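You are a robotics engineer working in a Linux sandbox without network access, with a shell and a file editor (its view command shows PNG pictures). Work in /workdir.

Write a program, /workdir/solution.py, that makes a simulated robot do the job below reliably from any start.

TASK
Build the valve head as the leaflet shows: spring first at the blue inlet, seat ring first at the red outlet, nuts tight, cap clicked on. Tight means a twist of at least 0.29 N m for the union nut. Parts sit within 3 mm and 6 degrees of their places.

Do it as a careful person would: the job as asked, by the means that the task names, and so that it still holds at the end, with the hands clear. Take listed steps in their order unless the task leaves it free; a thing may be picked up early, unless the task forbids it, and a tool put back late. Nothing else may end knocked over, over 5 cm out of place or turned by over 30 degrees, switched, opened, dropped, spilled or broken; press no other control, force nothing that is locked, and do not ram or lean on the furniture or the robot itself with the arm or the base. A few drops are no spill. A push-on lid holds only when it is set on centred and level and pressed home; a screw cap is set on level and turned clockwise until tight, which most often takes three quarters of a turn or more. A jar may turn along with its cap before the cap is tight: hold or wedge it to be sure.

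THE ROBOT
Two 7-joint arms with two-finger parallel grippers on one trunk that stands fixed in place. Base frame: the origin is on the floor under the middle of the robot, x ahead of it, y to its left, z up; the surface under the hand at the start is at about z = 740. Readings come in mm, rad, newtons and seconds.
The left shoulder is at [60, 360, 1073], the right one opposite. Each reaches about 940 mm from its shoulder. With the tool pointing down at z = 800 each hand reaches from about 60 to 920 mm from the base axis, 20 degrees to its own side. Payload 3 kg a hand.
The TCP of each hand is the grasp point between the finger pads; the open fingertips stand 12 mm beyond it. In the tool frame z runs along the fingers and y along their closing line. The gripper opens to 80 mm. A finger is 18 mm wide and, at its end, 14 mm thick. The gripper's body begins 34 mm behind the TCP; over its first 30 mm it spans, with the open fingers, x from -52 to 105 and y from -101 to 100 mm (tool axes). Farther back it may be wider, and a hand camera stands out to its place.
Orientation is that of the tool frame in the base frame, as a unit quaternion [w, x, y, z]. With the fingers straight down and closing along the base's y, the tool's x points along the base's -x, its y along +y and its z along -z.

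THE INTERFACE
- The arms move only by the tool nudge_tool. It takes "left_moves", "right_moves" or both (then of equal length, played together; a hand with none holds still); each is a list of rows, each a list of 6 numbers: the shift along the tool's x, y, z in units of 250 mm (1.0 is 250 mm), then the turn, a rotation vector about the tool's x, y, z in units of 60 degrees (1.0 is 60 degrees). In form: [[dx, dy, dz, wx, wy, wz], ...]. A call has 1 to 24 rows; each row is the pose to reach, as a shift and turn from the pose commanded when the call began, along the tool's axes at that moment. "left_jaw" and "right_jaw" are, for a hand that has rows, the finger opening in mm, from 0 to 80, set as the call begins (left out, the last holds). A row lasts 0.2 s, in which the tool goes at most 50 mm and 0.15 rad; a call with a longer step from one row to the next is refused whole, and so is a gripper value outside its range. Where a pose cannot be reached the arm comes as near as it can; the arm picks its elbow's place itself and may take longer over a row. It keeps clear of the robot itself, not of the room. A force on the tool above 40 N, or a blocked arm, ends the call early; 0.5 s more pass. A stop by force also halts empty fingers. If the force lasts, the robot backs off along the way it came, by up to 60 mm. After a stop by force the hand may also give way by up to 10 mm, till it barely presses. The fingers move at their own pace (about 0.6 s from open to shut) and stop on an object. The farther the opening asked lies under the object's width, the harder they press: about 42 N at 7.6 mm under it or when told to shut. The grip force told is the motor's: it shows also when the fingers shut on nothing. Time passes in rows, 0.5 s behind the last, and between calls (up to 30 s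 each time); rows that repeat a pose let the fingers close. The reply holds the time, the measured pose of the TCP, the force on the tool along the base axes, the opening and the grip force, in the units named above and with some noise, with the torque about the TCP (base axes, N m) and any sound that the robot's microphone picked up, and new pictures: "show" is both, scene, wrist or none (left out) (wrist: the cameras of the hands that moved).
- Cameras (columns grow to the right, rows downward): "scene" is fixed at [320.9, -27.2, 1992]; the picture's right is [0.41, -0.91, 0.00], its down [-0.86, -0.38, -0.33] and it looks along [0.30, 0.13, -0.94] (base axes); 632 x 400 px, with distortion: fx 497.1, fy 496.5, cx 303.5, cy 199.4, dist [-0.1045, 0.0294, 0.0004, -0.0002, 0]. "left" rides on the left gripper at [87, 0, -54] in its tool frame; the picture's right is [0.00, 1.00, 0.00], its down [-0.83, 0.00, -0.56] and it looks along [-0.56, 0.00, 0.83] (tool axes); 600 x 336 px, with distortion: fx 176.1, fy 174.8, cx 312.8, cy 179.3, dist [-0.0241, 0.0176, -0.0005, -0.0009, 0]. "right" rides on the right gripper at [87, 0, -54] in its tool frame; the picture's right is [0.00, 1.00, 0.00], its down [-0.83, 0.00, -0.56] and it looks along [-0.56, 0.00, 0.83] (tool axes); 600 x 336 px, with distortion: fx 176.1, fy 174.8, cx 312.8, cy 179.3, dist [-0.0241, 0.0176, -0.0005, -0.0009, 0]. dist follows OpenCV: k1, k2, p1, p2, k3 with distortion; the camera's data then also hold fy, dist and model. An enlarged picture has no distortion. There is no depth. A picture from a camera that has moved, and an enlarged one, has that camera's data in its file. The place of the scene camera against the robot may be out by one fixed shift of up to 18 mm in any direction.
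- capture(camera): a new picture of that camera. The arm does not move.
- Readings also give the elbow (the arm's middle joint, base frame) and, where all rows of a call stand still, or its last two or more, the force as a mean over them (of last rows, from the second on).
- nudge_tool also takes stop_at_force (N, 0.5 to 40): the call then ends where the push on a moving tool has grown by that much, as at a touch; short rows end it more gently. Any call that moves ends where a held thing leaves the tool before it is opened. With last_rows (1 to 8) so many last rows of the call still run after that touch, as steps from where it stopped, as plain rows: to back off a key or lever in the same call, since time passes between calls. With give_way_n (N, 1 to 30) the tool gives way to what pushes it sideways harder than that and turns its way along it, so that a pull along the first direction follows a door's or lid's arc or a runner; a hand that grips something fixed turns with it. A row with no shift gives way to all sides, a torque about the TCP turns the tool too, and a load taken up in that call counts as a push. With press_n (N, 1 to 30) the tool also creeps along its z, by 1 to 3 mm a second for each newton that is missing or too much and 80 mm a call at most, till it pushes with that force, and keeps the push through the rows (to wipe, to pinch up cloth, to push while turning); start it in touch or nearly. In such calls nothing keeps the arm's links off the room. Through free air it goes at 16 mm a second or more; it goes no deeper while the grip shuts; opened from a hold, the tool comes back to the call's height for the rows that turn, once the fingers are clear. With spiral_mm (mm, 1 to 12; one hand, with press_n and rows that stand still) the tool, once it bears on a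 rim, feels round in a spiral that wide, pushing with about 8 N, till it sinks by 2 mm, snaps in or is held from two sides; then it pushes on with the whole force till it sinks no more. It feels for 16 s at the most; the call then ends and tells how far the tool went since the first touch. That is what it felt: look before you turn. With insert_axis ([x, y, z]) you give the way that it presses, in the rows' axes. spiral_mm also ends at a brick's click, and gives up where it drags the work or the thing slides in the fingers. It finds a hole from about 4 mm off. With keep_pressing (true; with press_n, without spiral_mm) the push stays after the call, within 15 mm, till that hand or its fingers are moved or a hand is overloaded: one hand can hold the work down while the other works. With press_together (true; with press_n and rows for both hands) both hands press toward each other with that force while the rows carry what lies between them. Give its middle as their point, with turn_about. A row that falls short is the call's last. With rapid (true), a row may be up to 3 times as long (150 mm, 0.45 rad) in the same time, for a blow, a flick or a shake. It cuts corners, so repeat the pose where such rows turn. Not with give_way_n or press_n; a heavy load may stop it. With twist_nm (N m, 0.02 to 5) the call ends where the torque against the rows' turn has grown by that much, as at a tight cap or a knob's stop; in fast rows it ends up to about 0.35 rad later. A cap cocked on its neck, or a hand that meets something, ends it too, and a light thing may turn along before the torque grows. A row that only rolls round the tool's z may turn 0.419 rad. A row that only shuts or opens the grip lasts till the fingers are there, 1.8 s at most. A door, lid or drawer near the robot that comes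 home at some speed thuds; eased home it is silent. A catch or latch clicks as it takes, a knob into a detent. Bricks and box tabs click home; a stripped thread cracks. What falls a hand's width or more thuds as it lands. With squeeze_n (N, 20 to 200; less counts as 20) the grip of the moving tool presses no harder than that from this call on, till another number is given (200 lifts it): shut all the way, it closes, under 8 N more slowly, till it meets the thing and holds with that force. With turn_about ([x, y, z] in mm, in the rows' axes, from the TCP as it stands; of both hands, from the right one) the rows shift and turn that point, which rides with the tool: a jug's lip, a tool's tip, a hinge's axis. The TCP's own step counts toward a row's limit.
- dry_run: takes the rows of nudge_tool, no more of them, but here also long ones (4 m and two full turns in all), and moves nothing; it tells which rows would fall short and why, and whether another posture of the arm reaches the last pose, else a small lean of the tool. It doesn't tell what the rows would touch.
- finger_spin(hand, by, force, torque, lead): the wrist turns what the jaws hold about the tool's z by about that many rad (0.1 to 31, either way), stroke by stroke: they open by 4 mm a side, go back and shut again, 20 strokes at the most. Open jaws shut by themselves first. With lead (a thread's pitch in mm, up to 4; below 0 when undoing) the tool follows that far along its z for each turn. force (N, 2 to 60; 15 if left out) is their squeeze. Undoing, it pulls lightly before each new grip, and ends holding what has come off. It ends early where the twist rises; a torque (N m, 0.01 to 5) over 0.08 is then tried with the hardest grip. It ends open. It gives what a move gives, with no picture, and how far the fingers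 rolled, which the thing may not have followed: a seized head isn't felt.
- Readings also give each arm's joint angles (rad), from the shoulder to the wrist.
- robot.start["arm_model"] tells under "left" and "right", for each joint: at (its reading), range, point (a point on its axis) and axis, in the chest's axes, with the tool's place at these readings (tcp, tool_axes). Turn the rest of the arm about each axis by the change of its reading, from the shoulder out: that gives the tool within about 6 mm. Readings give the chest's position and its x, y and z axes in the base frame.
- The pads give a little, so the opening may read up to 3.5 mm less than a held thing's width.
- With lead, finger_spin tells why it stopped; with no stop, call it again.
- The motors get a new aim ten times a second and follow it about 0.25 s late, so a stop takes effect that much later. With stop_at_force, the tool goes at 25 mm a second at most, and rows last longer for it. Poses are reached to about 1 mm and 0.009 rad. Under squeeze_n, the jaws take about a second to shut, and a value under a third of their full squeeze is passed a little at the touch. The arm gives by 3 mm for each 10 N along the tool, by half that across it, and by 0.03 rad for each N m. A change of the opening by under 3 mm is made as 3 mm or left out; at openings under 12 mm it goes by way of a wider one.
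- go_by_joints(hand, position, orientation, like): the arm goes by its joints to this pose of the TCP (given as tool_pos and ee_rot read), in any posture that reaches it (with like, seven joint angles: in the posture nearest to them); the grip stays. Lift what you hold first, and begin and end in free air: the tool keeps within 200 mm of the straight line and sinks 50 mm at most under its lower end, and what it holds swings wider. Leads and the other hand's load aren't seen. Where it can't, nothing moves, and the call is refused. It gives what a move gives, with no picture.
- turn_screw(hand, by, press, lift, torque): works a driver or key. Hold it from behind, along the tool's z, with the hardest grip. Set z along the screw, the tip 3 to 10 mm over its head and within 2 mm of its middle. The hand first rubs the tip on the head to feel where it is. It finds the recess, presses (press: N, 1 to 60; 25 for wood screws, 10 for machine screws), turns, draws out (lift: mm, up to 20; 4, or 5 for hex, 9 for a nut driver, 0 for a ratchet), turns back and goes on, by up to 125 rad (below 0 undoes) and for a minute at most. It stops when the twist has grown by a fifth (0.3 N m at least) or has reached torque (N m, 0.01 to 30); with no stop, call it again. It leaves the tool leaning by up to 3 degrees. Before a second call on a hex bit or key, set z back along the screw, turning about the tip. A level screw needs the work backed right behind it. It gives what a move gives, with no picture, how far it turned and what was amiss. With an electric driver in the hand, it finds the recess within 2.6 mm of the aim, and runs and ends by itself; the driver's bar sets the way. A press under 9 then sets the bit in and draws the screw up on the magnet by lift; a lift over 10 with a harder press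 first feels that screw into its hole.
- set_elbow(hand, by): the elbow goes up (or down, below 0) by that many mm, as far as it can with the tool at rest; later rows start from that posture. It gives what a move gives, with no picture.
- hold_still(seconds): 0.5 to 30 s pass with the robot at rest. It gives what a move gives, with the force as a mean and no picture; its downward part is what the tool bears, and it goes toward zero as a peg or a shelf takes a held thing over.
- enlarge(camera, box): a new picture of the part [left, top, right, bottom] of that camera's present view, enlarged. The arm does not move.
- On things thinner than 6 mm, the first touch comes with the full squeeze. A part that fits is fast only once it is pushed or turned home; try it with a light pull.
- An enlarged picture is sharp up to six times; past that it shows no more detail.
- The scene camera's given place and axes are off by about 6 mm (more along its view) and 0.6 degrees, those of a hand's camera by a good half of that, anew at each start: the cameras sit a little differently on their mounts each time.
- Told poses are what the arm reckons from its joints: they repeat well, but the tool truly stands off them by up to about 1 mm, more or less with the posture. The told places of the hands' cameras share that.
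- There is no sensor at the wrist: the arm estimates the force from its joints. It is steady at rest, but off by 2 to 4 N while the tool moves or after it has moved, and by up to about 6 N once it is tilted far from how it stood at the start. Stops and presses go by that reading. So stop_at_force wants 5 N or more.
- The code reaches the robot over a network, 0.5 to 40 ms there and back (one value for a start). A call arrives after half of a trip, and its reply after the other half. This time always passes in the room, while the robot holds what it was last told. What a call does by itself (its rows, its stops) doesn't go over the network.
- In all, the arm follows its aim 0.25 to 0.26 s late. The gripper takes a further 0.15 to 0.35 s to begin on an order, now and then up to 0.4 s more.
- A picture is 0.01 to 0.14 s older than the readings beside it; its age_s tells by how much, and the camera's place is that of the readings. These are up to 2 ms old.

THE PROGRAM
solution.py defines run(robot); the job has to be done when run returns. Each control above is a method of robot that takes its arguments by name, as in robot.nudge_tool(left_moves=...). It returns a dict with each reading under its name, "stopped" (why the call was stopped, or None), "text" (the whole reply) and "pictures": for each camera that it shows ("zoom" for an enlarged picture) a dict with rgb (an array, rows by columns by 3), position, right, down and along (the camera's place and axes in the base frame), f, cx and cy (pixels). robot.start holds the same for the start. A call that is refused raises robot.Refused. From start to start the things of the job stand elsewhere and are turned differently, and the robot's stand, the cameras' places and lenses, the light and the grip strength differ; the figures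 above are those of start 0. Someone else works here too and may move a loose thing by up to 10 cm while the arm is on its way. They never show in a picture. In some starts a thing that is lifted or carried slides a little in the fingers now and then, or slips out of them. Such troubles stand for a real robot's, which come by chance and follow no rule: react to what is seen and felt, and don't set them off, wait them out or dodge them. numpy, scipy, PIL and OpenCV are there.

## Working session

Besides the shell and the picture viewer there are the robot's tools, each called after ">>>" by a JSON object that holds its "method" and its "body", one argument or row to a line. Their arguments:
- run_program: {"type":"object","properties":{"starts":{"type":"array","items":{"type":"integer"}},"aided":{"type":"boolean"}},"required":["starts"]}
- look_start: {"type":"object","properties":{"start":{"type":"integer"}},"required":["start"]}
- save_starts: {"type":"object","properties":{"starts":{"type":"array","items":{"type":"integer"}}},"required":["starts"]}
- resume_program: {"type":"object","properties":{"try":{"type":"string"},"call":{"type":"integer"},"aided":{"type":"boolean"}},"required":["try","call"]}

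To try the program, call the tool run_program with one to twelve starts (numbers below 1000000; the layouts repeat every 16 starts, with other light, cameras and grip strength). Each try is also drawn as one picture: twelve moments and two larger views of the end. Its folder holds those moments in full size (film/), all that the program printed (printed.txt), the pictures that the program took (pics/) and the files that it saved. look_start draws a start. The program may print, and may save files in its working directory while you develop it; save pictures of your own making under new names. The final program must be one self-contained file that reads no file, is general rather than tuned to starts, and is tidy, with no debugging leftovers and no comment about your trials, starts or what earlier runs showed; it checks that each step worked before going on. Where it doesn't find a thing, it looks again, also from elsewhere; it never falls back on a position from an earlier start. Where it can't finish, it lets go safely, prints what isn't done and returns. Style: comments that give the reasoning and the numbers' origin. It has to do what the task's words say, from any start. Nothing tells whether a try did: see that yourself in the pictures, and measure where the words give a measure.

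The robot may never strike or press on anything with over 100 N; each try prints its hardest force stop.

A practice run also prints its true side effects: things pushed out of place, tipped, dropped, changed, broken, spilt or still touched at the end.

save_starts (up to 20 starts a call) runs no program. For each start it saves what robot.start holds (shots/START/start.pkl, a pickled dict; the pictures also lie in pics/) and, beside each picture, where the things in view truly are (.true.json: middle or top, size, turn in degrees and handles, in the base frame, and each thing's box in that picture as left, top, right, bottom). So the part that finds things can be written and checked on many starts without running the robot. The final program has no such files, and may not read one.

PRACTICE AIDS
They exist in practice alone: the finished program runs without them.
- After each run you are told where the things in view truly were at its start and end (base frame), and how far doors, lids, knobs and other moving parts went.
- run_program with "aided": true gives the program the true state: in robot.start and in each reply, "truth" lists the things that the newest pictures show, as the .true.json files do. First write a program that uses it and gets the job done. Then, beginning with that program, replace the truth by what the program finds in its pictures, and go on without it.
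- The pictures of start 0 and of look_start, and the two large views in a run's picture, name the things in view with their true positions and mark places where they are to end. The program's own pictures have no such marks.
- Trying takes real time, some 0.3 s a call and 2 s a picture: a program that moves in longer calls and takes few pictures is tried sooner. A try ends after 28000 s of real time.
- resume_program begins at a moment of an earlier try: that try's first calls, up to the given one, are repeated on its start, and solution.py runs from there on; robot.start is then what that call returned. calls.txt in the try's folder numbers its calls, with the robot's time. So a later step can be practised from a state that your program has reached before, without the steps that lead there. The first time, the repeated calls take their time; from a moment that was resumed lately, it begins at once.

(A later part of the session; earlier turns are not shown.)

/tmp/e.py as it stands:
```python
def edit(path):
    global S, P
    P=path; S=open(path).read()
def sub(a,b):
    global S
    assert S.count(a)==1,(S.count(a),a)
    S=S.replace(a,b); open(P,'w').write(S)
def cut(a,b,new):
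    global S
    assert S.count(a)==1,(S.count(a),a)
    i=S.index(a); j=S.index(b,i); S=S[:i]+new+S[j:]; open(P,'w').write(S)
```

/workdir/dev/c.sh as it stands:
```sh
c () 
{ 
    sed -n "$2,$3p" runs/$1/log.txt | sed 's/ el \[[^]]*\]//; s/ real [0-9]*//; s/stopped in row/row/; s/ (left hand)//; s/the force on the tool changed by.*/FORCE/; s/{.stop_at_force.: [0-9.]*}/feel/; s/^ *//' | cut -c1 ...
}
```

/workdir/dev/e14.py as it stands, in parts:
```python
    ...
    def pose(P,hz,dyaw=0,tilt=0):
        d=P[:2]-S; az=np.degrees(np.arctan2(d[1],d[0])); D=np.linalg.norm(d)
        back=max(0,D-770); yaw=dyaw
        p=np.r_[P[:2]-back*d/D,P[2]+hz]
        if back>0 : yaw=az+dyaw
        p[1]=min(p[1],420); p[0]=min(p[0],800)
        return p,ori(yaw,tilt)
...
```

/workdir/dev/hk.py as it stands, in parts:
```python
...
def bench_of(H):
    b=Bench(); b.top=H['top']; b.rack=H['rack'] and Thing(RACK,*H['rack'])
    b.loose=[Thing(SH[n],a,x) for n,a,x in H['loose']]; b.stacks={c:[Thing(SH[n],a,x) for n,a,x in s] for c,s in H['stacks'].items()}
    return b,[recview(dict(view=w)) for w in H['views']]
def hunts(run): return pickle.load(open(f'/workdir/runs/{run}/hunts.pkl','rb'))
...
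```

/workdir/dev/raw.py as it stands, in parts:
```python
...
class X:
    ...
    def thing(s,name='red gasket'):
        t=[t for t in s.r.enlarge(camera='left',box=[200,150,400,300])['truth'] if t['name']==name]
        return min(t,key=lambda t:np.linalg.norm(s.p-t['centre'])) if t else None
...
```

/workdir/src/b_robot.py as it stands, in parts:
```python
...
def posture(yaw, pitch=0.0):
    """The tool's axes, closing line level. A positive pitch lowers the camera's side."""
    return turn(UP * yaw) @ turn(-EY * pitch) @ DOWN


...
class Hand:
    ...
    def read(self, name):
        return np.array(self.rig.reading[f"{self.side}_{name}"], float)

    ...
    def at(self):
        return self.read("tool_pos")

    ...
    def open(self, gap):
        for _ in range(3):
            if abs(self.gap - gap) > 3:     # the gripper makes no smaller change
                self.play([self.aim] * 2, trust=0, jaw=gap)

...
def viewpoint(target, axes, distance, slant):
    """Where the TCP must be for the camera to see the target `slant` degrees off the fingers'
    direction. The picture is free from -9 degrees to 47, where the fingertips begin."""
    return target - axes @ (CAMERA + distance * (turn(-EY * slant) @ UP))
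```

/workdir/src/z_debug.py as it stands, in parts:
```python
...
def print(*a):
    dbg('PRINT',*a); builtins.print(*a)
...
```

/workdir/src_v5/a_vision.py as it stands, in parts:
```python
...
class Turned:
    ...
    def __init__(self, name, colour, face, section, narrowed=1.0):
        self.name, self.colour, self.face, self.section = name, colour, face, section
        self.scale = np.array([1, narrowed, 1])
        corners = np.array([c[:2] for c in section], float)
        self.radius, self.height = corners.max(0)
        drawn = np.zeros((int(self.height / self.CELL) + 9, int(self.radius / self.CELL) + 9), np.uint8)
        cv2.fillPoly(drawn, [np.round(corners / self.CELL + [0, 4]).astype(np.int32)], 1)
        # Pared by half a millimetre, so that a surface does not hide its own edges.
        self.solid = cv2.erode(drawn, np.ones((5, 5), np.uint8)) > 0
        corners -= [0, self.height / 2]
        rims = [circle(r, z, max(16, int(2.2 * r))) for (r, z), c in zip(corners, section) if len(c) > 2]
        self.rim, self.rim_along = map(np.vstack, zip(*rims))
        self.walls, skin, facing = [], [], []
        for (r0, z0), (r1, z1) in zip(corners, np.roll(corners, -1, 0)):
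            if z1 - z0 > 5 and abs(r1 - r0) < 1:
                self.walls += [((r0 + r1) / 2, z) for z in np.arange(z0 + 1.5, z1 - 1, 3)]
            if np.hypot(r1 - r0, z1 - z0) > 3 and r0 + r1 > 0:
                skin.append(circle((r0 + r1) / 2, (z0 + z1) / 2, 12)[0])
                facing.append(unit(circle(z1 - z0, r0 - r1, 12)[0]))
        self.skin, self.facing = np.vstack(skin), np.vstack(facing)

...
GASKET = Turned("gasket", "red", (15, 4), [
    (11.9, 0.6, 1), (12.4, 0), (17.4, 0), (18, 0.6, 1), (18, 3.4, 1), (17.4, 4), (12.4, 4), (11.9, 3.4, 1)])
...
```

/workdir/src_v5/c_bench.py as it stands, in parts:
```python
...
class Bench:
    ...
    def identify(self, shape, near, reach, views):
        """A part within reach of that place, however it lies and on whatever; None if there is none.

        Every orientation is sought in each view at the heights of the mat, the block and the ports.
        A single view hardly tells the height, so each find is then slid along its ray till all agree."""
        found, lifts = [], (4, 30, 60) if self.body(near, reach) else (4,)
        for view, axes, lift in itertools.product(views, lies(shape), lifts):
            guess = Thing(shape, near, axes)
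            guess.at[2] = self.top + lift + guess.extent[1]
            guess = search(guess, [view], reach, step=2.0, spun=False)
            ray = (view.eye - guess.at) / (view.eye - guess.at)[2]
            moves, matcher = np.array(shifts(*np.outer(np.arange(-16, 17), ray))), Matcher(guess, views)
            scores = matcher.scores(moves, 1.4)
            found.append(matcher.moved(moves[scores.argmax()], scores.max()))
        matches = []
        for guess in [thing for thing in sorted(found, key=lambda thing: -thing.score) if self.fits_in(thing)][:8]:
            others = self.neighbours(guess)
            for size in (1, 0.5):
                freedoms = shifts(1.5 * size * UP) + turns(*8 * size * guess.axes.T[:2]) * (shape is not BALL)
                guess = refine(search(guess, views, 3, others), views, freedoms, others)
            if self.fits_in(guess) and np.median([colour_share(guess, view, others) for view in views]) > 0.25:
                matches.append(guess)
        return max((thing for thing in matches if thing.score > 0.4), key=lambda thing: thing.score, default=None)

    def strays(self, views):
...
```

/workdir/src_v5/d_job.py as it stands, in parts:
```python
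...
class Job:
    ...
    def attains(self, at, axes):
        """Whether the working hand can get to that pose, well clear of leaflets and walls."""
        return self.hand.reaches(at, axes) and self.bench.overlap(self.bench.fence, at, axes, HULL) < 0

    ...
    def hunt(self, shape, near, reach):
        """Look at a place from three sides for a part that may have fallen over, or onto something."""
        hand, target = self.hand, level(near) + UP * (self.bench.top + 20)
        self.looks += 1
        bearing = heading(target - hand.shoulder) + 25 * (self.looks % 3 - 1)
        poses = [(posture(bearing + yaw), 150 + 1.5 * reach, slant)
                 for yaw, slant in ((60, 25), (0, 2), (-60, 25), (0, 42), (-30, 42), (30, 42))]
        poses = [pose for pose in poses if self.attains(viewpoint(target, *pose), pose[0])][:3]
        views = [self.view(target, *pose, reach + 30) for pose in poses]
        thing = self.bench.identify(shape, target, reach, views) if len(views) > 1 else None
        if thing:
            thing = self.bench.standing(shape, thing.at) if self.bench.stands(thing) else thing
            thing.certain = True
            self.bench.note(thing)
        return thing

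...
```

View /tmp/a.png

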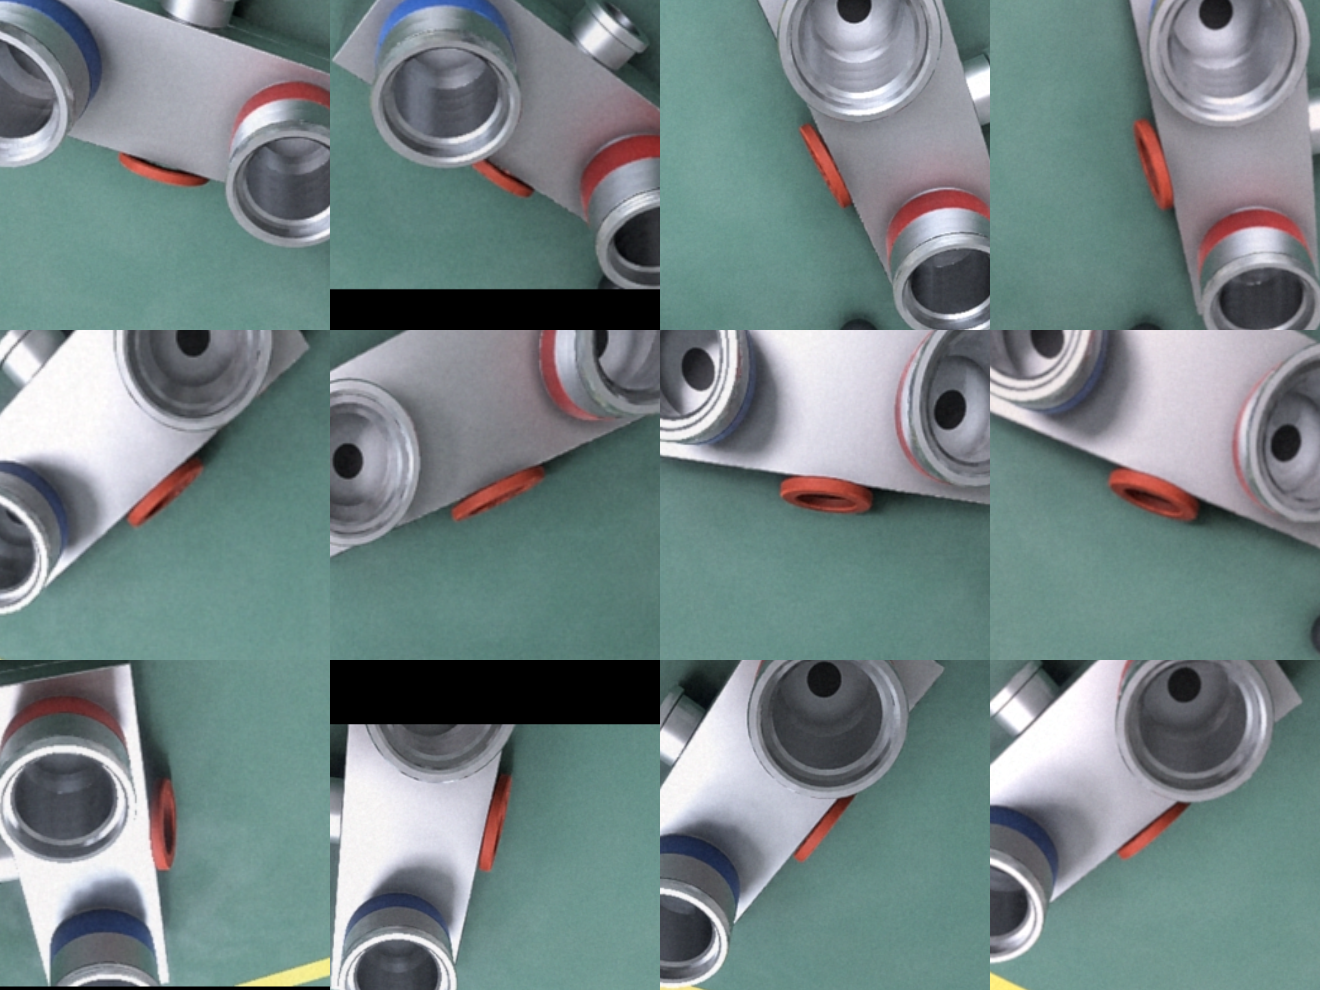

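```bash
cd /workdir; grep -n "try \|hunt \[" runs/036_start0/log.txt | awk -F: '$1>330' | sed -n 1,60p | cut -c1-150
```

```text
466:> hunt ['gasket'] call 373 real 443
467:  hunt [1020.0, -106.0, 740.0] 28 -> None truth [([667.0, -14.0, 757.0], 74), ([832.0, 15.0, 755.0], 3)]
468:> hunt ['gasket'] call 373 real 443
469:  hunt [1090.0, -160.0, 740.0] 28 -> None truth [([667.0, -14.0, 757.0], 74), ([832.0, 15.0, 755.0], 3)]
470:> hunt ['gasket'] call 373 real 443
479:  try [666.8, -13.7, 756.6] tilt 72.5 score 0.36 col [0.0, 0.0, 0.0]
480:  try [666.8, -13.7, 756.6] tilt 72.5 score 0.36 col [0.0, 0.0, 0.0]
481:  try [666.9, -13.8, 756.6] tilt 72.5 score 0.36 col [0.0, 0.0, 0.0]
482:  try [666.8, -13.8, 756.6] tilt 72.7 score 0.39 col [0.0, 0.0, 0.0]
483:  try [666.8, -13.7, 756.6] tilt 72.5 score 0.37 col [0.0, 0.0, 0.0]
484:  try [666.8, -13.7, 756.6] tilt 72.7 score 0.39 col [0.0, 0.0, 0.0]
485:  try [666.4, -10.1, 767.1] tilt 74.3 score 0.35 col [0.0, 0.0, 0.0]
486:  try [666.9, -9.2, 766.2] tilt 73.6 score 0.31 col [0.0, 0.0, 0.0]
487:  try [666.5, -10.0, 767.0] tilt 73.6 score 0.33 col [0.0, 0.0, 0.0]
488:  try [666.6, -9.8, 766.9] tilt 73.8 score 0.31 col [0.0, 0.0, 0.0]
489:  try [666.4, -9.9, 767.0] tilt 73.1 score 0.33 col [0.0, 0.0, 0.0]
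490:  try [666.7, -9.5, 766.7] tilt 73.6 score 0.32 col [0.0, 0.0, 0.0]
491:  try [666.6, -11.1, 763.7] tilt 71.8 score 0.27 col [0.0, 0.0, 0.0]
492:  try [666.9, -13.7, 756.6] tilt 73.0 score 0.39 col [0.0, 0.0, 0.0]
493:  try [662.4, -6.5, 787.2] tilt 88.6 score 0.23 col [0.23, 0.0, 0.0]
494:  try [663.2, -3.5, 786.4] tilt 88.4 score 0.25 col [0.24, 0.0, 0.0]
496:  hunt [645.0, 35.0, 772.0] 58 -> None truth [([667.0, -14.0, 757.0], 74), ([832.0, 15.0, 755.0], 3)]
497:> hunt ['gasket'] call 384 real 494
505:  try [667.6, -13.3, 757.2] tilt 73.4 score 0.43 col [0.0, 0.0, 0.0]
506:  try [667.6, -13.7, 756.8] tilt 73.1 score 0.42 col [0.0, 0.0, 0.0]
507:  try [667.7, -13.6, 757.0] tilt 73.0 score 0.42 col [0.0, 0.0, 0.0]
508:  try [667.7, -13.7, 756.7] tilt 73.2 score 0.42 col [0.0, 0.0, 0.0]
509:  try [664.8, -13.8, 769.5] tilt 73.3 score 0.31 col [0.0, 0.0, 0.0]
510:  try [665.4, -11.9, 769.7] tilt 73.0 score 0.32 col [0.0, 0.0, 0.0]
511:  try [667.5, -12.8, 758.4] tilt 72.6 score 0.41 col [0.0, 0.0, 0.0]
512:  try [667.7, -13.7, 756.6] tilt 73.3 score 0.42 col [0.0, 0.0, 0.0]
513:  try [667.6, -13.5, 757.2] tilt 73.1 score 0.41 col [0.0, 0.0, 0.0]
514:  try [667.7, -13.7, 756.9] tilt 73.2 score 0.42 col [0.0, 0.0, 0.0]
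515:  try [667.0, -11.6, 761.2] tilt 109.4 score 0.35 col [0.0, 0.0, 0.0]
516:  try [667.3, -12.0, 759.9] tilt 107.7 score 0.40 col [0.0, 0.0, 0.0]
517:  try [666.6, -10.4, 765.3] tilt 72.2 score 0.32 col [0.0, 0.0, 0.0]
518:  try [667.0, -11.4, 761.9] tilt 72.0 score 0.38 col [0.0, 0.0, 0.0]
519:  try [666.7, -11.6, 762.2] tilt 109.5 score 0.35 col [0.0, 0.0, 0.0]
520:  try [667.3, -11.8, 760.4] tilt 108.7 score 0.39 col [0.0, 0.0, 0.0]
522:  hunt [623.0, -55.0, 772.0] 58 -> None truth [([667.0, -14.0, 757.0], 74), ([832.0, 15.0, 755.0], 3)]
523:> hunt ['gasket'] call 394 real 545
531:  try [667.0, -13.9, 758.9] tilt 72.2 score 0.43 col [0.0, 0.0, 0.0]
532:  try [667.0, -13.9, 758.9] tilt 72.3 score 0.43 col [0.0, 0.0, 0.0]
533:  try [667.1, -13.9, 758.8] tilt 72.3 score 0.44 col [0.0, 0.0, 0.0]
534:  try [667.0, -13.9, 758.9] tilt 72.2 score 0.43 col [0.0, 0.0, 0.0]
535:  try [667.1, -13.8, 759.0] tilt 72.2 score 0.44 col [0.0, 0.0, 0.0]
536:  try [667.0, -13.9, 758.9] tilt 72.3 score 0.43 col [0.0, 0.0, 0.0]
537:  try [667.5, -13.8, 756.3] tilt 73.5 score 0.41 col [0.0, 0.0, 0.0]
538:  try [667.0, -13.9, 758.9] tilt 72.3 score 0.43 col [0.0, 0.0, 0.0]
539:  try [667.5, -13.7, 755.5] tilt 73.5 score 0.39 col [0.0, 0.0, 0.0]
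540:  try [667.0, -13.9, 758.9] tilt 72.2 score 0.43 col [0.0, 0.0, 0.0]
541:  try [667.4, -13.6, 756.9] tilt 73.1 score 0.39 col [0.0, 0.0, 0.0]
542:  try [667.0, -13.9, 758.9] tilt 72.3 score 0.43 col [0.0, 0.0, 0.0]
543:  try [667.3, -15.0, 758.8] tilt 105.3 score 0.34 col [0.0, 0.0, 0.0]
544:  try [667.1, -13.9, 758.5] tilt 107.5 score 0.43 col [0.0, 0.0, 0.0]
545:  try [668.6, -15.9, 752.3] tilt 92.4 score 0.30 col [0.0, 0.0, 0.0]
546:  try [668.5, -15.9, 752.4] tilt 92.2 score 0.31 col [0.0, 0.0, 0.0]
548:  hunt [662.0, -13.0, 848.0] 50 -> None truth [([667.0, -14.0, 757.0], 74), ([832.0, 15.0, 755.0], 3)]
615:> hunt ['gasket'] call 472 real 638
625:  try [643.8, 79.6, 843.7] tilt 67.1 score 0.06 col [0.0, 0.0, 0.0]
```

```bash
cd /workdir; python - <<'EOF'
exec(open('/workdir/dev/e.py').read())
edit('src/a_vision.py')
sub("if np.hypot(r1 - r0, z1 - z0) > 3 and r0 + r1 > 0:","if np.hypot(r1 - r0, z1 - z0) > 2.5 and r0 + r1 > 0:")
edit('src/c_bench.py')
sub('''        return max((thing for thing in matches if thing.score > 0.4), key=lambda thing: thing.score, default=None)
''','''        least = 0.33 if shape is GASKET else 0.4        # edge-on, its lines run into each other
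        return max((thing for thing in matches if thing.score > least), key=lambda thing: thing.score, default=None)
''')
edit('src/d_job.py')
cut('''        poses = [(posture(bearing + yaw), 150 + 1.5 * reach, slant)''','''        poses = [pose for pose in poses if self.attains(viewpoint(target, *pose), pose[0])][:3]''','''        poses = [(posture(bearing + yaw, pitch), 150 + 1.5 * reach, slant) for yaw, pitch, slant in (
            (60, 0, 25), (0, 0, 2), (-60, 0, 25), (0, 0, 42), (-30, 0, 42), (30, 0, 42),
            (0, 22, 20), (-25, 18, 40), (25, 18, 40), (0, 25, 42))]
''')
EOF
./mk.sh; python - <<'EOF'
exec(open('/workdir/dev/hk.py').read())
Hs=hunts('036_start0')
for i in (1,2,3):
    H=Hs[i]; b,V=bench_of(H); t=b.identify(GASKET,H['near'],H['reach'],V); print(t and (t.at.round(1),t.tilt,t.score))
EOF
```

```text
1921 solution.py
(array([666.9, -13.7, 756.6]), 73.01858365933943, 0.39241927206134986)
(array([667.7, -13.7, 756.7]), 73.19183812110072, 0.4215871994476345)
(array([667. , -13.9, 758.9]), 72.30329767284132, 0.4344461598105406)
```

>>> {"method": "run_program", "body": {
  "starts": [18,19,21,22,23,25,26,28,30,31],
  "aided": true
}}

```text
start 18: the program ran to its end; ended at 1147 s after 633 calls; force stops 0; side effects: none; picture: runs/040_start18/film.png
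truly, at the start (base frame, mm): valve head body middle [574.0, 56.0, 773.0], turned -116.0 degrees; valve spring middle [434.0, 72.0, 750.0], turned 17.0 degrees; valve ball middle [601.0, 333.0, 751.0], turned 6.0 degrees; seat ring middle [611.0, 210.0, 746.0], turned -80.0 degrees; red gasket middle [735.0, 116.0, 756.0], turned -76.0 degrees; seat ring middle [670.0, 285.0, 746.0], turned -76.0 degrees; valve ball middle [766.0, 287.0, 751.0], turned -7.0 degrees; valve spring middle [508.0, 204.0, 750.0], turned -90.0 degrees; red gasket middle [736.0, 23.0, 756.0], turned -98.0 degrees; barbed hose tail middle [707.0, 208.0, 762.0], turned -104.0 degrees; filling nozzle middle [803.0, 399.0, 767.0], turned -13.0 degrees; union nut middle [450.0, 289.0, 749.0], turned 91.0 degrees; union nut middle [548.0, 428.0, 749.0], turned -156.0 degrees; nozzle cap middle [725.0, 355.0, 750.0], turned -86.0 degrees; coil nut middle [567.0, -207.0, 746.0], turned -90.0 degrees; coil nut middle [642.0, -207.0, 746.0], turned -90.0 degrees
truly, at the end (base frame, mm): valve head body middle [575.0, 56.0, 773.0], turned -116.0 degrees; valve spring middle [548.0, 17.0, 789.0], turned -23.0 degrees; valve ball middle [588.0, 101.0, 781.0], turned -1.0 degrees; seat ring middle [548.0, 18.0, 760.0], turned -97.0 degrees; red gasket middle [548.0, 18.0, 802.0], turned -59.0 degrees; seat ring middle [588.0, 100.0, 793.0], turned -82.0 degrees; valve ball middle [548.0, 18.0, 773.0], turned -144.0 degrees; valve spring middle [588.0, 101.0, 764.0], turned 173.0 degrees; red gasket middle [588.0, 101.0, 802.0], turned -124.0 degrees; barbed hose tail middle [588.0, 100.0, 827.0], turned -110.0 degrees; filling nozzle middle [548.0, 19.0, 831.0], turned -48.0 degrees; union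 nut middle [548.0, 18.0, 807.0], turned 133.0 degrees; union nut middle [588.0, 101.0, 807.0], turned 33.0 degrees; nozzle cap middle [548.0, 19.0, 853.0], turned -172.0 degrees; coil nut middle [567.0, -207.0, 746.0], turned -90.0 degrees; blue valve middle [692.0, -367.0, 773.0], turned -90.0 degrees
Trying again: the cap is not where and as it was thought to be.
The valve head is built.
FINAL [('d body', 773, 0), ('spring', 789, 1), ('e ball', 781, 2), ('t ring', 760, 0), ('gasket', 802, 0), ('t ring', 793, 2), ('e ball', 773, 12), ('spring', 764, 0), ('gasket', 802, 0), ('e tail', 827, 0), ('nozzle', 831, 0), ('on nut', 807, 0), ('on nut', 807, 0), ('le cap', 853, 0)]

start 19: the program ran to its end; ended at 587 s after 330 calls; force stops 0; side effects: none; picture: runs/040_start19/film.png
truly, at the start (base frame, mm): valve head body middle [637.0, 78.0, 773.0], turned 84.0 degrees; valve spring middle [727.0, 258.0, 750.0], turned -128.0 degrees; valve ball middle [671.0, 252.0, 751.0], turned -76.0 degrees; seat ring middle [712.0, 189.0, 746.0], turned -3.0 degrees; red gasket middle [788.0, 174.0, 756.0], turned -89.0 degrees; seat ring middle [651.0, 316.0, 746.0], turned 164.0 degrees; valve ball middle [683.0, -28.0, 751.0], turned -92.0 degrees; valve spring middle [575.0, 325.0, 750.0], turned 53.0 degrees; red gasket middle [784.0, 98.0, 756.0], turned -85.0 degrees; barbed hose tail middle [838.0, 272.0, 762.0], turned 82.0 degrees; filling nozzle middle [797.0, 363.0, 767.0], turned 157.0 degrees; union nut middle [502.0, 360.0, 749.0], turned 161.0 degrees; union nut middle [669.0, 459.0, 749.0], turned -18.0 degrees; nozzle cap middle [775.0, 427.0, 750.0], turned -80.0 degrees; coil nut middle [617.0, -157.0, 746.0], turned -90.0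 degrees; coil nut middle [692.0, -157.0, 746.0], turned -90.0 degrees
truly, at the end (base frame, mm): valve head body middle [638.0, 78.0, 773.0], turned 84.0 degrees; valve spring middle [639.0, 32.0, 764.0], turned 171.0 degrees; valve ball middle [650.0, 123.0, 773.0], turned -79.0 degrees; seat ring middle [650.0, 123.0, 760.0], turned -8.0 degrees; red gasket middle [650.0, 122.0, 803.0], turned -74.0 degrees; seat ring middle [639.0, 32.0, 793.0], turned 158.0 degrees; valve ball middle [639.0, 32.0, 781.0], turned 102.0 degrees; valve spring middle [650.0, 124.0, 789.0], turned 37.0 degrees; red gasket middle [639.0, 33.0, 802.0], turned -142.0 degrees; barbed hose tail middle [838.0, 272.0, 762.0], turned 82.0 degrees; filling nozzle middle [797.0, 363.0, 767.0], turned 157.0 degrees; union nut middle [502.0, 360.0, 749.0], turned 161.0 degrees; union nut middle [669.0, 459.0, 749.0], turned -18.0 degrees; nozzle cap middle [775.0, 427.0, 750.0], turned -80.0 degrees; coil nut middle [617.0, -157.0, 746.0], turned -90.0 degrees; blue valve middle [742.0, -317.0, 773.0], turned -90.0 degrees
Giving up: the gasket is stuck in the red port. Not done: gasket at the red port, hose tail at the blue port, nozzle at the red port, union nut at the red port, union nut at the blue port, cap at the red port

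start 21: the program ran to its end; ended at 1238 s after 669 calls; force stops 0; side effects: none; picture: runs/040_start21/film.png
truly, at the start (base frame, mm): valve head body middle [555.0, -24.0, 773.0], turned 3.0 degrees; valve spring middle [601.0, 164.0, 750.0], turned -54.0 degrees; valve ball middle [446.0, 29.0, 751.0], turned 71.0 degrees; seat ring middle [512.0, 86.0, 746.0], turned -95.0 degrees; red gasket middle [737.0, 112.0, 756.0], turned -90.0 degrees; seat ring middle [634.0, 284.0, 746.0], turned -102.0 degrees; valve ball middle [802.0, 96.0, 751.0], turned 47.0 degrees; valve spring middle [571.0, 297.0, 750.0], turned 77.0 degrees; red gasket middle [723.0, 52.0, 755.0], turned -91.0 degrees; barbed hose tail middle [756.0, 225.0, 762.0], turned 159.0 degrees; filling nozzle middle [744.0, 306.0, 767.0], turned -110.0 degrees; union nut middle [557.0, 414.0, 749.0], turned -90.0 degrees; union nut middle [672.0, 420.0, 749.0], turned -90.0 degrees; nozzle cap middle [725.0, 436.0, 750.0], turned -95.0 degrees; coil nut middle [567.0, -207.0, 746.0], turned -90.0 degrees; coil nut middle [642.0, -207.0, 746.0], turned -90.0 degrees
truly, at the end (base frame, mm): valve head body middle [555.0, -24.0, 773.0], turned 2.0 degrees; valve spring middle [510.0, -33.0, 764.0], turned -23.0 degrees; valve ball middle [510.0, -33.0, 781.0], turned 70.0 degrees; seat ring middle [601.0, -29.0, 760.0], turned 136.0 degrees; red gasket middle [601.0, -29.0, 802.0], turned -137.0 degrees; seat ring middle [509.0, -32.0, 793.0], turned 50.0 degrees; valve spring middle [602.0, -29.0, 789.0], turned -88.0 degrees; red gasket middle [509.0, -33.0, 802.0], turned -25.0 degrees; barbed hose tail middle [509.0, -33.0, 827.0], turned -70.0 degrees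; filling nozzle middle [601.0, -29.0, 831.0], turned 91.0 degrees; union nut middle [601.0, -29.0, 807.0], turned -89.0 degrees; union nut middle [509.0, -33.0, 807.0], turned -116.0 degrees; nozzle cap middle [601.0, -29.0, 853.0], turned 26.0 degrees; coil nut middle [567.0, -207.0, 746.0], turned -90.0 degrees; blue valve middle [692.0, -367.0, 773.0], turned -90.0 degrees; yellow valve middle [692.0, -287.0, 773.0], turned -90.0 degrees
The valve head is built.
FINAL [('d body', 773, 0), ('spring', 764, 0), ('e ball', 781, 55), ('t ring', 760, 0), ('gasket', 802, 0), ('t ring', 793, 3), ('e ball', 773, 14), ('spring', 789, 3), ('gasket', 802, 0), ('e tail', 827, 0), ('nozzle', 831, 0), ('on nut', 807, 0), ('on nut', 807, 0), ('le cap', 853, 0)]

start 22: the program ran to its end; ended at 1225 s after 684 calls; force stops 0; side effects: none; picture: runs/040_start22/film.png
truly, at the start (base frame, mm): valve head body middle [446.0, 81.0, 773.0], turned 104.0 degrees; valve spring middle [517.0, 215.0, 750.0], turned -160.0 degrees; valve ball middle [629.0, 18.0, 751.0], turned -168.0 degrees; seat ring middle [691.0, 200.0, 746.0], turned -59.0 degrees; red gasket middle [748.0, 120.0, 756.0], turned -94.0 degrees; seat ring middle [751.0, 193.0, 746.0], turned -122.0 degrees; valve ball middle [635.0, -63.0, 751.0], turned 29.0 degrees; valve spring middle [522.0, 284.0, 750.0], turned -21.0 degrees; red gasket middle [734.0, 49.0, 756.0], turned -93.0 degrees; barbed hose tail middle [760.0, 292.0, 762.0], turned 54.0 degrees; filling nozzle middle [801.0, 49.0, 767.0], turned 104.0 degrees; union nut middle [416.0, 377.0, 749.0], turned -19.0 degrees; union nut middle [637.0, 448.0, 749.0], turned -82.0 degrees; nozzle cap middle [837.0, 435.0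, 750.0], turned -155.0 degrees; coil nut middle [567.0, -207.0, 746.0], turned -90.0 degrees; coil nut middle [642.0, -207.0, 746.0], turned -90.0 degrees
truly, at the end (base frame, mm): valve head body middle [446.0, 82.0, 773.0], turned 103.0 degrees; valve spring middle [464.0, 39.0, 764.0], turned -152.0 degrees; valve ball middle [464.0, 39.0, 781.0], turned 178.0 degrees; seat ring middle [443.0, 129.0, 760.0], turned -86.0 degrees; red gasket middle [443.0, 129.0, 802.0], turned 139.0 degrees; seat ring middle [464.0, 40.0, 793.0], turned -159.0 degrees; valve ball middle [443.0, 129.0, 773.0], turned 6.0 degrees; valve spring middle [443.0, 129.0, 789.0], turned -27.0 degrees; red gasket middle [464.0, 39.0, 802.0], turned -11.0 degrees; barbed hose tail middle [463.0, 40.0, 827.0], turned 36.0 degrees; filling nozzle middle [443.0, 129.0, 831.0], turned 46.0 degrees; union nut middle [443.0, 129.0, 807.0], turned 17.0 degrees; union nut middle [464.0, 39.0, 807.0], turned -165.0 degrees; nozzle cap middle [443.0, 129.0, 853.0], turned 58.0 degrees; coil nut middle [567.0, -207.0, 746.0], turned -90.0 degrees; blue valve middle [692.0, -367.0, 773.0], turned -90.0 degrees
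The valve head is built.
FINAL [('d body', 773, 0), ('spring', 764, 0), ('e ball', 781, 48), ('t ring', 760, 0), ('gasket', 802, 0), ('t ring', 793, 4), ('e ball', 773, 63), ('spring', 789, 3), ('gasket', 802, 0), ('e tail', 827, 0), ('nozzle', 831, 0), ('on nut', 807, 0), ('on nut', 807, 0), ('le cap', 853, 0)]

start 23: the program did not end by itself; ended at 99 s after 76 calls; force stops 0; side effects: head body is still touched; picture: runs/040_start23/film.png
truly, at the start (base frame, mm): valve head body middle [568.0, 156.0, 773.0], turned -15.0 degrees; valve spring middle [588.0, 248.0, 750.0], turned 125.0 degrees; valve ball middle [781.0, -32.0, 751.0], turned -171.0 degrees; seat ring middle [690.0, 270.0, 746.0], turned -111.0 degrees; red gasket middle [736.0, 174.0, 756.0], turned -98.0 degrees; seat ring middle [663.0, 335.0, 746.0], turned -55.0 degrees; valve ball middle [648.0, -88.0, 751.0], turned -115.0 degrees; valve spring middle [576.0, 306.0, 750.0], turned 18.0 degrees; red gasket middle [737.0, 104.0, 756.0], turned -90.0 degrees; barbed hose tail middle [624.0, 47.0, 762.0], turned -99.0 degrees; filling nozzle middle [390.0, 177.0, 767.0], turned 22.0 degrees; union nut middle [415.0, 386.0, 749.0], turned -45.0 degrees; union nut middle [675.0, 442.0, 749.0], turned 37.0 degrees; nozzle cap middle [734.0, 345.0, 750.0], turned 3.0 degrees; coil nut middle [642.0, -157.0, 746.0], turned -90.0 degrees; coil nut middle [717.0, -157.0, 746.0], turned -90.0 degrees
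truly, at the end (base frame, mm): valve head body middle [568.0, 156.0, 773.0], turned -15.0 degrees; valve spring middle [588.0, 248.0, 750.0], turned 125.0 degrees; valve ball middle [781.0, -32.0, 751.0], turned -171.0 degrees; seat ring middle [690.0, 270.0, 746.0], turned -111.0 degrees; red gasket middle [736.0, 174.0, 756.0], turned -98.0 degrees; seat ring middle [663.0, 335.0, 746.0], turned -55.0 degrees; valve ball middle [648.0, -88.0, 751.0], turned -115.0 degrees; valve spring middle [576.0, 306.0, 750.0], turned 18.0 degrees; red gasket middle [737.0, 104.0, 756.0], turned -90.0 degrees; barbed hose tail middle [624.0, 47.0, 762.0], turned -99.0 degrees; filling nozzle middle [390.0, 177.0, 767.0], turned 22.0 degrees; union nut middle [415.0, 386.0, 749.0], turned -45.0 degrees; union nut middle [675.0, 442.0, 749.0], turned 37.0 degrees; nozzle cap middle [734.0, 345.0, 750.0], turned 3.0 degrees; coil nut middle [567.0, -157.0, 746.0], turned -90.0 degrees; coil nut middle [642.0, -157.0, 746.0], turned -90.0 degrees

start 25: the program ran to its end; ended at 1181 s after 661 calls; force stops 0; side effects: none; picture: runs/040_start25/film.png
truly, at the start (base frame, mm): valve head body middle [527.0, 168.0, 773.0], turned -162.0 degrees; valve spring middle [606.0, 344.0, 750.0], turned 77.0 degrees; valve ball middle [738.0, 341.0, 751.0], turned -45.0 degrees; seat ring middle [648.0, 238.0, 746.0], turned 97.0 degrees; red gasket middle [738.0, 219.0, 756.0], turned -94.0 degrees; seat ring middle [718.0, 288.0, 746.0], turned 66.0 degrees; valve ball middle [504.0, 20.0, 751.0], turned 65.0 degrees; valve spring middle [613.0, 448.0, 750.0], turned -45.0 degrees; red gasket middle [737.0, 119.0, 755.0], turned -88.0 degrees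; barbed hose tail middle [649.0, 72.0, 762.0], turned 44.0 degrees; filling nozzle middle [838.0, 512.0, 767.0], turned -117.0 degrees; union nut middle [528.0, 511.0, 749.0], turned -17.0 degrees; union nut middle [737.0, 517.0, 749.0], turned -179.0 degrees; nozzle cap middle [693.0, 418.0, 750.0], turned -72.0 degrees; coil nut middle [642.0, -107.0, 746.0], turned -90.0 degrees; coil nut middle [567.0, -107.0, 746.0], turned -90.0 degrees
truly, at the end (base frame, mm): valve head body middle [527.0, 168.0, 773.0], turned -164.0 degrees; valve spring middle [569.0, 188.0, 764.0], turned -44.0 degrees; valve ball middle [481.0, 162.0, 773.0], turned -69.0 degrees; seat ring middle [481.0, 162.0, 760.0], turned -106.0 degrees; seat ring middle [569.0, 188.0, 793.0], turned -67.0 degrees; valve ball middle [569.0, 188.0, 781.0], turned -97.0 degrees; valve spring middle [481.0, 163.0, 789.0], turned 111.0 degrees; red gasket middle [569.0, 188.0, 802.0], turned -151.0 degrees; barbed hose tail middle [570.0, 189.0, 827.0], turned -79.0 degrees; filling nozzle middle [480.0, 162.0, 831.0], turned -72.0 degrees; union nut middle [481.0, 162.0, 807.0], turned 152.0 degrees; union nut middle [569.0, 188.0, 807.0], turned -170.0 degrees; nozzle cap middle [481.0, 162.0, 854.0], turned 85.0 degrees; blue valve middle [692.0, -267.0, 773.0], turned -90.0 degrees; coil nut middle [567.0, -107.0, 746.0], turned -90.0 degrees; yellow valve middle [692.0, -187.0, 773.0], turned -90.0 degrees
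The valve head is built.
FINAL [('d body', 773, 0), ('spring', 764, 0), ('e ball', 773, 13), ('t ring', 760, 0), ('gasket', 802, 0), ('t ring', 793, 4), ('e ball', 781, 10), ('spring', 789, 2), ('gasket', 802, 0), ('e tail', 827, 0), ('nozzle', 831, 0), ('on nut', 807, 0), ('on nut', 807, 0), ('le cap', 854, 0)]

start 26: the program ran to its end; ended at 1355 s after 765 calls; force stops 0; side effects: none; picture: runs/040_start26/film.png
truly, at the start (base frame, mm): valve head body middle [584.0, 37.0, 773.0], turned -146.0 degrees; valve spring middle [614.0, 193.0, 750.0], turned -71.0 degrees; valve ball middle [828.0, -186.0, 751.0], turned 131.0 degrees; seat ring middle [694.0, 154.0, 746.0], turned -66.0 degrees; red gasket middle [784.0, 119.0, 756.0], turned -85.0 degrees; seat ring middle [742.0, 264.0, 746.0], turned -96.0 degrees; valve ball middle [728.0, -74.0, 751.0], turned 0.0 degrees; valve spring middle [578.0, 293.0, 750.0], turned 91.0 degrees; red gasket middle [790.0, 52.0, 756.0], turned -71.0 degrees; barbed hose tail middle [555.0, 198.0, 762.0], turned -143.0 degrees; filling nozzle middle [833.0, 249.0, 767.0], turned 80.0 degrees; union nut middle [594.0, 445.0, 749.0], turned -145.0 degrees; union nut middle [732.0, 407.0, 749.0], turned -78.0 degrees; nozzle cap middle [803.0, 414.0, 750.0], turned 87.0 degrees; coil nut middle [692.0, -207.0, 746.0], turned -90.0 degrees; coil nut middle [617.0, -207.0, 746.0], turned -90.0 degrees
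truly, at the end (base frame, mm): valve head body middle [584.0, 37.0, 773.0], turned -154.0 degrees; valve spring middle [621.0, 64.0, 764.0], turned 171.0 degrees; valve ball middle [540.0, 23.0, 773.0], turned -35.0 degrees; seat ring middle [540.0, 23.0, 760.0], turned -78.0 degrees; red gasket middle [540.0, 24.0, 802.0], turned 127.0 degrees; seat ring middle [622.0, 64.0, 793.0], turned -110.0 degrees; valve ball middle [621.0, 64.0, 781.0], turned -64.0 degrees; valve spring middle [539.0, 23.0, 789.0], turned 77.0 degrees; red gasket middle [623.0, 64.0, 802.0], turned -128.0 degrees; barbed hose tail middle [622.0, 63.0, 827.0], turned -157.0 degrees; filling nozzle middle [540.0, 23.0, 831.0], turned -54.0 degrees; union nut middle [539.0, 23.0, 807.0], turned 3.0 degrees; union nut middle [622.0, 63.0, 807.0], turned -48.0 degrees; nozzle cap middle [540.0, 23.0, 854.0], turned 67.0 degrees; coil nut middle [617.0, -207.0, 746.0], turned -90.0 degrees; blue valve middle [742.0, -367.0, 773.0], turned -90.0 degrees
The valve head is built.
FINAL [('d body', 773, 0), ('spring', 764, 0), ('e ball', 773, 64), ('t ring', 760, 0), ('gasket', 802, 0), ('t ring', 793, 3), ('e ball', 781, 14), ('spring', 789, 1), ('gasket', 802, 0), ('e tail', 827, 0), ('nozzle', 831, 0), ('on nut', 807, 0), ('on nut', 807, 0), ('le cap', 854, 0)]

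start 28: the program ran to its end; ended at 1178 s after 634 calls; force stops 0; side effects: none; picture: runs/040_start28/film.png
truly, at the start (base frame, mm): valve head body middle [622.0, -62.0, 773.0], turned -87.0 degrees; valve spring middle [654.0, 144.0, 750.0], turned -68.0 degrees; valve ball middle [629.0, 253.0, 751.0], turned -164.0 degrees; seat ring middle [569.0, 150.0, 746.0], turned -115.0 degrees; red gasket middle [738.0, 122.0, 756.0], turned -87.0 degrees; seat ring middle [680.0, 290.0, 746.0], turned 160.0 degrees; valve ball middle [531.0, 87.0, 751.0], turned -47.0 degrees; valve spring middle [502.0, 262.0, 750.0], turned -96.0 degrees; red gasket middle [737.0, 64.0, 756.0], turned -86.0 degrees; barbed hose tail middle [463.0, 134.0, 762.0], turned 78.0 degrees; filling nozzle middle [595.0, 85.0, 767.0], turned 18.0 degrees; union nut middle [418.0, 261.0, 749.0], turned -39.0 degrees; union nut middle [527.0, 409.0, 749.0], turned -102.0 degrees; nozzle cap middle [766.0, 334.0, 750.0], turned -166.0 degrees; coil nut middle [567.0, -207.0, 746.0], turned -90.0 degrees; coil nut middle [642.0, -207.0, 746.0], turned -90.0 degrees
truly, at the end (base frame, mm): valve head body middle [623.0, -62.0, 773.0], turned -87.0 degrees; valve spring middle [614.0, -17.0, 764.0], turned -128.0 degrees; valve ball middle [618.0, -108.0, 773.0], turned -150.0 degrees; seat ring middle [618.0, -108.0, 760.0], turned -132.0 degrees; red gasket middle [618.0, -108.0, 802.0], turned -154.0 degrees; seat ring middle [613.0, -16.0, 793.0], turned 157.0 degrees; valve ball middle [614.0, -17.0, 780.0], turned -91.0 degrees; valve spring middle [618.0, -109.0, 789.0], turned -89.0 degrees; red gasket middle [613.0, -16.0, 802.0], turned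 168.0 degrees; barbed hose tail middle [613.0, -16.0, 827.0], turned 71.0 degrees; filling nozzle middle [618.0, -108.0, 831.0], turned 11.0 degrees; union nut middle [618.0, -108.0, 807.0], turned -1.0 degrees; union nut middle [613.0, -17.0, 807.0], turned -81.0 degrees; nozzle cap middle [618.0, -108.0, 853.0], turned 127.0 degrees; coil nut middle [567.0, -207.0, 746.0], turned -90.0 degrees; blue valve middle [692.0, -367.0, 773.0], turned -90.0 degrees
The valve head is built.
FINAL [('d body', 773, 0), ('spring', 764, 0), ('e ball', 773, 5), ('t ring', 760, 0), ('gasket', 802, 0), ('t ring', 793, 5), ('e ball', 780, 6), ('spring', 789, 2), ('gasket', 802, 0), ('e tail', 827, 0), ('nozzle', 831, 0), ('on nut', 807, 0), ('on nut', 807, 0), ('le cap', 853, 0)]

start 30: the program ran to its end; ended at 1635 s after 959 calls; force stops 0; side effects: none; picture: runs/040_start30/film.png
truly, at the start (base frame, mm): valve head body middle [660.0, 135.0, 773.0], turned -75.0 degrees; valve spring middle [777.0, 274.0, 750.0], turned -76.0 degrees; valve ball middle [716.0, 16.0, 751.0], turned -17.0 degrees; seat ring middle [832.0, 238.0, 746.0], turned -96.0 degrees; red gasket middle [837.0, 162.0, 756.0], turned -90.0 degrees; seat ring middle [748.0, 355.0, 746.0], turned -73.0 degrees; valve ball middle [659.0, 25.0, 751.0], turned -25.0 degrees; valve spring middle [625.0, 252.0, 750.0], turned 153.0 degrees; red gasket middle [835.0, 80.0, 756.0], turned -86.0 degrees; barbed hose tail middle [763.0, -55.0, 762.0], turned -159.0 degrees; filling nozzle middle [916.0, 493.0, 767.0], turned 65.0 degrees; union nut middle [587.0, 346.0, 749.0], turned 56.0 degrees; union nut middle [782.0, 425.0, 749.0], turned -14.0 degrees; nozzle cap middle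 [849.0, 375.0, 750.0], turned -97.0 degrees; coil nut middle [667.0, -157.0, 746.0], turned -90.0 degrees; coil nut middle [742.0, -157.0, 746.0], turned -90.0 degrees
truly, at the end (base frame, mm): valve head body middle [661.0, 135.0, 773.0], turned -76.0 degrees; valve spring middle [665.0, 89.0, 789.0], turned -76.0 degrees; valve ball middle [665.0, 89.0, 773.0], turned 9.0 degrees; seat ring middle [665.0, 89.0, 760.0], turned -153.0 degrees; red gasket middle [665.0, 89.0, 802.0], turned -127.0 degrees; seat ring middle [642.0, 178.0, 793.0], turned -78.0 degrees; valve ball middle [643.0, 178.0, 781.0], turned -82.0 degrees; valve spring middle [643.0, 178.0, 764.0], turned -160.0 degrees; red gasket middle [643.0, 178.0, 802.0], turned -35.0 degrees; barbed hose tail middle [644.0, 177.0, 827.0], turned -124.0 degrees; filling nozzle middle [666.0, 89.0, 831.0], turned 95.0 degrees; union nut middle [643.0, 178.0, 807.0], turned 102.0 degrees; union nut middle [665.0, 89.0, 807.0], turned 96.0 degrees; nozzle cap middle [666.0, 89.0, 853.0], turned -103.0 degrees
Trying again: the spring has slid in the fingers.
Trying again: the spring has slid in the fingers.
Trying again: the arm was stopped on its way.
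Trying again: the nozzle met something above the mat.
Trying again: the nozzle met something above the mat.
Trying again: the nozzle met something above the mat.
Trying again: the nozzle met something above the mat.
Trying again: the union nut is not where and as it was thought to be.
The valve head is built.
FINAL [('d body', 773, 0), ('spring', 789, 2), ('e ball', 773, 7), ('t ring', 760, 0), ('gasket', 802, 0), ('t ring', 793, 3), ('e ball', 781, 75), ('spring', 764, 0), ('gasket', 802, 0), ('e tail', 827, 0), ('nozzle', 831, 0), ('on nut', 807, 0), ('on nut', 807, 0), ('le cap', 853, 0)]

start 31: the program ran to its end; ended at 1519 s after 839 calls; force stops 0; side effects: none; picture: runs/040_start31/film.png
truly, at the start (base frame, mm): valve head body middle [564.0, 96.0, 773.0], turned -151.0 degrees; valve spring middle [554.0, 273.0, 750.0], turned -61.0 degrees; valve ball middle [835.0, 139.0, 751.0], turned 89.0 degrees; seat ring middle [690.0, 242.0, 746.0], turned -68.0 degrees; red gasket middle [776.0, 157.0, 756.0], turned -88.0 degrees; seat ring middle [798.0, 265.0, 746.0], turned -91.0 degrees; valve ball middle [765.0, -101.0, 751.0], turned -177.0 degrees; valve spring middle [621.0, 339.0, 750.0], turned 109.0 degrees; red gasket middle [788.0, 48.0, 752.0], turned -86.0 degrees; barbed hose tail middle [700.0, 129.0, 762.0], turned 100.0 degrees; filling nozzle middle [873.0, 506.0, 767.0], turned -20.0 degrees; union nut middle [584.0, 443.0, 749.0], turned -157.0 degrees; union nut middle [737.0, 455.0, 749.0], turned 75.0 degrees; nozzle cap middle [769.0, 386.0, 750.0], turned -151.0 degrees; coil nut middle [617.0, -157.0, 746.0], turned -90.0 degrees; coil nut middle [692.0, -157.0, 746.0], turned -90.0 degrees
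truly, at the end (base frame, mm): valve head body middle [564.0, 95.0, 773.0], turned -152.0 degrees; valve spring middle [601.0, 123.0, 764.0], turned 179.0 degrees; valve ball middle [520.0, 80.0, 773.0], turned -34.0 degrees; seat ring middle [520.0, 80.0, 760.0], turned -70.0 degrees; red gasket middle [601.0, 123.0, 802.0], turned 81.0 degrees; seat ring middle [601.0, 123.0, 793.0], turned 84.0 degrees; valve ball middle [601.0, 123.0, 781.0], turned 76.0 degrees; valve spring middle [520.0, 80.0, 789.0], turned 104.0 degrees; barbed hose tail middle [601.0, 123.0, 827.0], turned 98.0 degrees; filling nozzle middle [521.0, 79.0, 831.0], turned -161.0 degrees; union nut middle [520.0, 80.0, 807.0], turned -115.0 degrees; union nut middle [601.0, 123.0, 807.0], turned 97.0 degrees; nozzle cap middle [521.0, 79.0, 853.0], turned -153.0 degrees; coil nut middle [617.0, -157.0, 746.0], turned -90.0 degrees; blue valve middle [742.0, -317.0, 773.0], turned -90.0 degrees
Trying again: the fingers did not close on the seat ring as they should.
Trying again: the seat ring is not where and as it was thought to be.
Trying again: the gasket had to be unhooked from the rack.
Trying again: there was no room to take the gasket.
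The valve head is built.
FINAL [('d body', 773, 0), ('spring', 764, 0), ('e ball', 773, 4), ('t ring', 760, 0), ('gasket', 802, 0), ('t ring', 793, 3), ('e ball', 781, 8), ('spring', 789, 4), ('gasket', 802, 0), ('e tail', 827, 0), ('nozzle', 831, 0), ('on nut', 807, 0), ('on nut', 807, 0), ('le cap', 853, 0)]
```

```bash
cd /workdir; . dev/c.sh; tail -25 runs/040_start23/log.txt | cut -c1-260; cat runs/040_start23/printed.txt | tail; tail -5 runs/040_start23/calls.txt; ls -la runs/040_start23
```

```text
  fit#12 [calibrate] port at [521.9, 162.3, 772.4] tilt 0.0 score 0.81 col 1.00 
  fit#13 [calibrate] port at [522.0, 162.1, 772.3] tilt 0.0 score 0.73 col 0.69 
  mount [-0.99, 0.32, -2.58, -0.52, 0.23, 0.02] mark [521.86, 162.07, 805.33]
> touch [] call 73 real 48
    mv l t=94.9 n=5  p=[521.9, 161.9, 831.7] gap 80.0/0.1 F [0.0, -0.8, 1.0] Tz -0.13 el [217.0, 283.0, 1349.0] 
    mv l t=96.2 n=2 {'left_jaw': 27.0} p=[521.9, 161.9, 831.8] gap 27.3/0.1 F [0.0, -0.8, 1.0] Tz -0.15 el [217.0, 283.0, 1349.0] 
    mv l t=99.3 n=16 {'stop_at_force': 6} p=[521.8, 162.1, 818.0] gap 27.3/0.1 F [-0.7, -0.4, 0.0] Tz 0.0 el [225.0, 279.0, 1343.0] ["stopped in row 13 (left hand): the force on the tool changed by as much as was asked; the commanded pose now lies on the row's
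  top 740.0
  fit#14 [calibrate] port at [521.7, 162.1, 772.4] tilt 0.0 score 0.84 col 1.00 
  fit#15 [calibrate] port at [522.0, 162.1, 772.8] tilt 0.0 score 0.75 col 1.00 
  fit#16 [calibrate] port at [521.7, 162.1, 772.4] tilt 0.0 score 0.75 col 1.00 
  fit#17 [calibrate] port at [521.9, 161.9, 772.3] tilt 0.0 score 0.79 col 0.00 
  fit#18 [calibrate] port at [521.7, 162.0, 772.7] tilt 0.0 score 0.73 col 1.00 
  fit#19 [calibrate] port at [521.9, 162.1, 772.2] tilt 0.0 score 0.81 col 1.00 
  fit#20 [calibrate] port at [522.1, 162.1, 772.1] tilt 0.0 score 0.73 col 0.70 
  fit#21 [calibrate] port at [521.7, 162.1, 773.0] tilt 0.0 score 0.84 col 1.00 
  fit#22 [calibrate] port at [522.0, 162.0, 773.3] tilt 0.0 score 0.75 col 1.00 
  fit#23 [calibrate] port at [521.8, 162.2, 773.0] tilt 0.0 score 0.75 col 1.00 
  fit#24 [calibrate] port at [521.8, 162.0, 772.9] tilt 0.0 score 0.79 col 0.00 
  fit#25 [calibrate] port at [521.9, 161.9, 773.2] tilt 0.0 score 0.73 col 1.00 
  fit#26 [calibrate] port at [521.9, 162.1, 772.8] tilt 0.0 score 0.81 col 1.00 
  fit#27 [calibrate] port at [522.1, 162.0, 772.6] tilt 0.0 score 0.73 col 0.70 
  mount [-0.98, 0.7, -3.0, -0.51, 0.23, 0.02] mark [521.89, 162.06, 806.0]
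  rack [735.9, 92.9, 740.0] yaw -0.0 score 0.54
  rack [735.8, 93.5, 740.0] yaw -179.9 score 0.26
72 91.9 s nudge_tool
73 91.9 s enlarge
74 94.9 s nudge_tool
75 96.2 s nudge_tool
76 99.3 s nudge_tool
total 1700
drwxr-xr-x   4 agent agent    4096 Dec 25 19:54 .
drwxr-xr-x 115 agent agent    4096 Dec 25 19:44 ..
-rw-r--r--   1 agent agent    1551 Jan  1  1970 calls.txt
drwxr-xr-x   2 agent agent    4096 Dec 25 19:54 film
-rw-r--r--   1 agent agent 1601062 Jan  1  1970 film.png
-rw-r--r--   1 agent agent    9168 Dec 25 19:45 log.txt
drwxr-xr-x   2 agent agent    4096 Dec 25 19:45 pics
-rw-r--r--   1 agent agent       0 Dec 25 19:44 printed.txt
-rw-r--r--   1 agent agent  103906 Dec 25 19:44 solution.py
```

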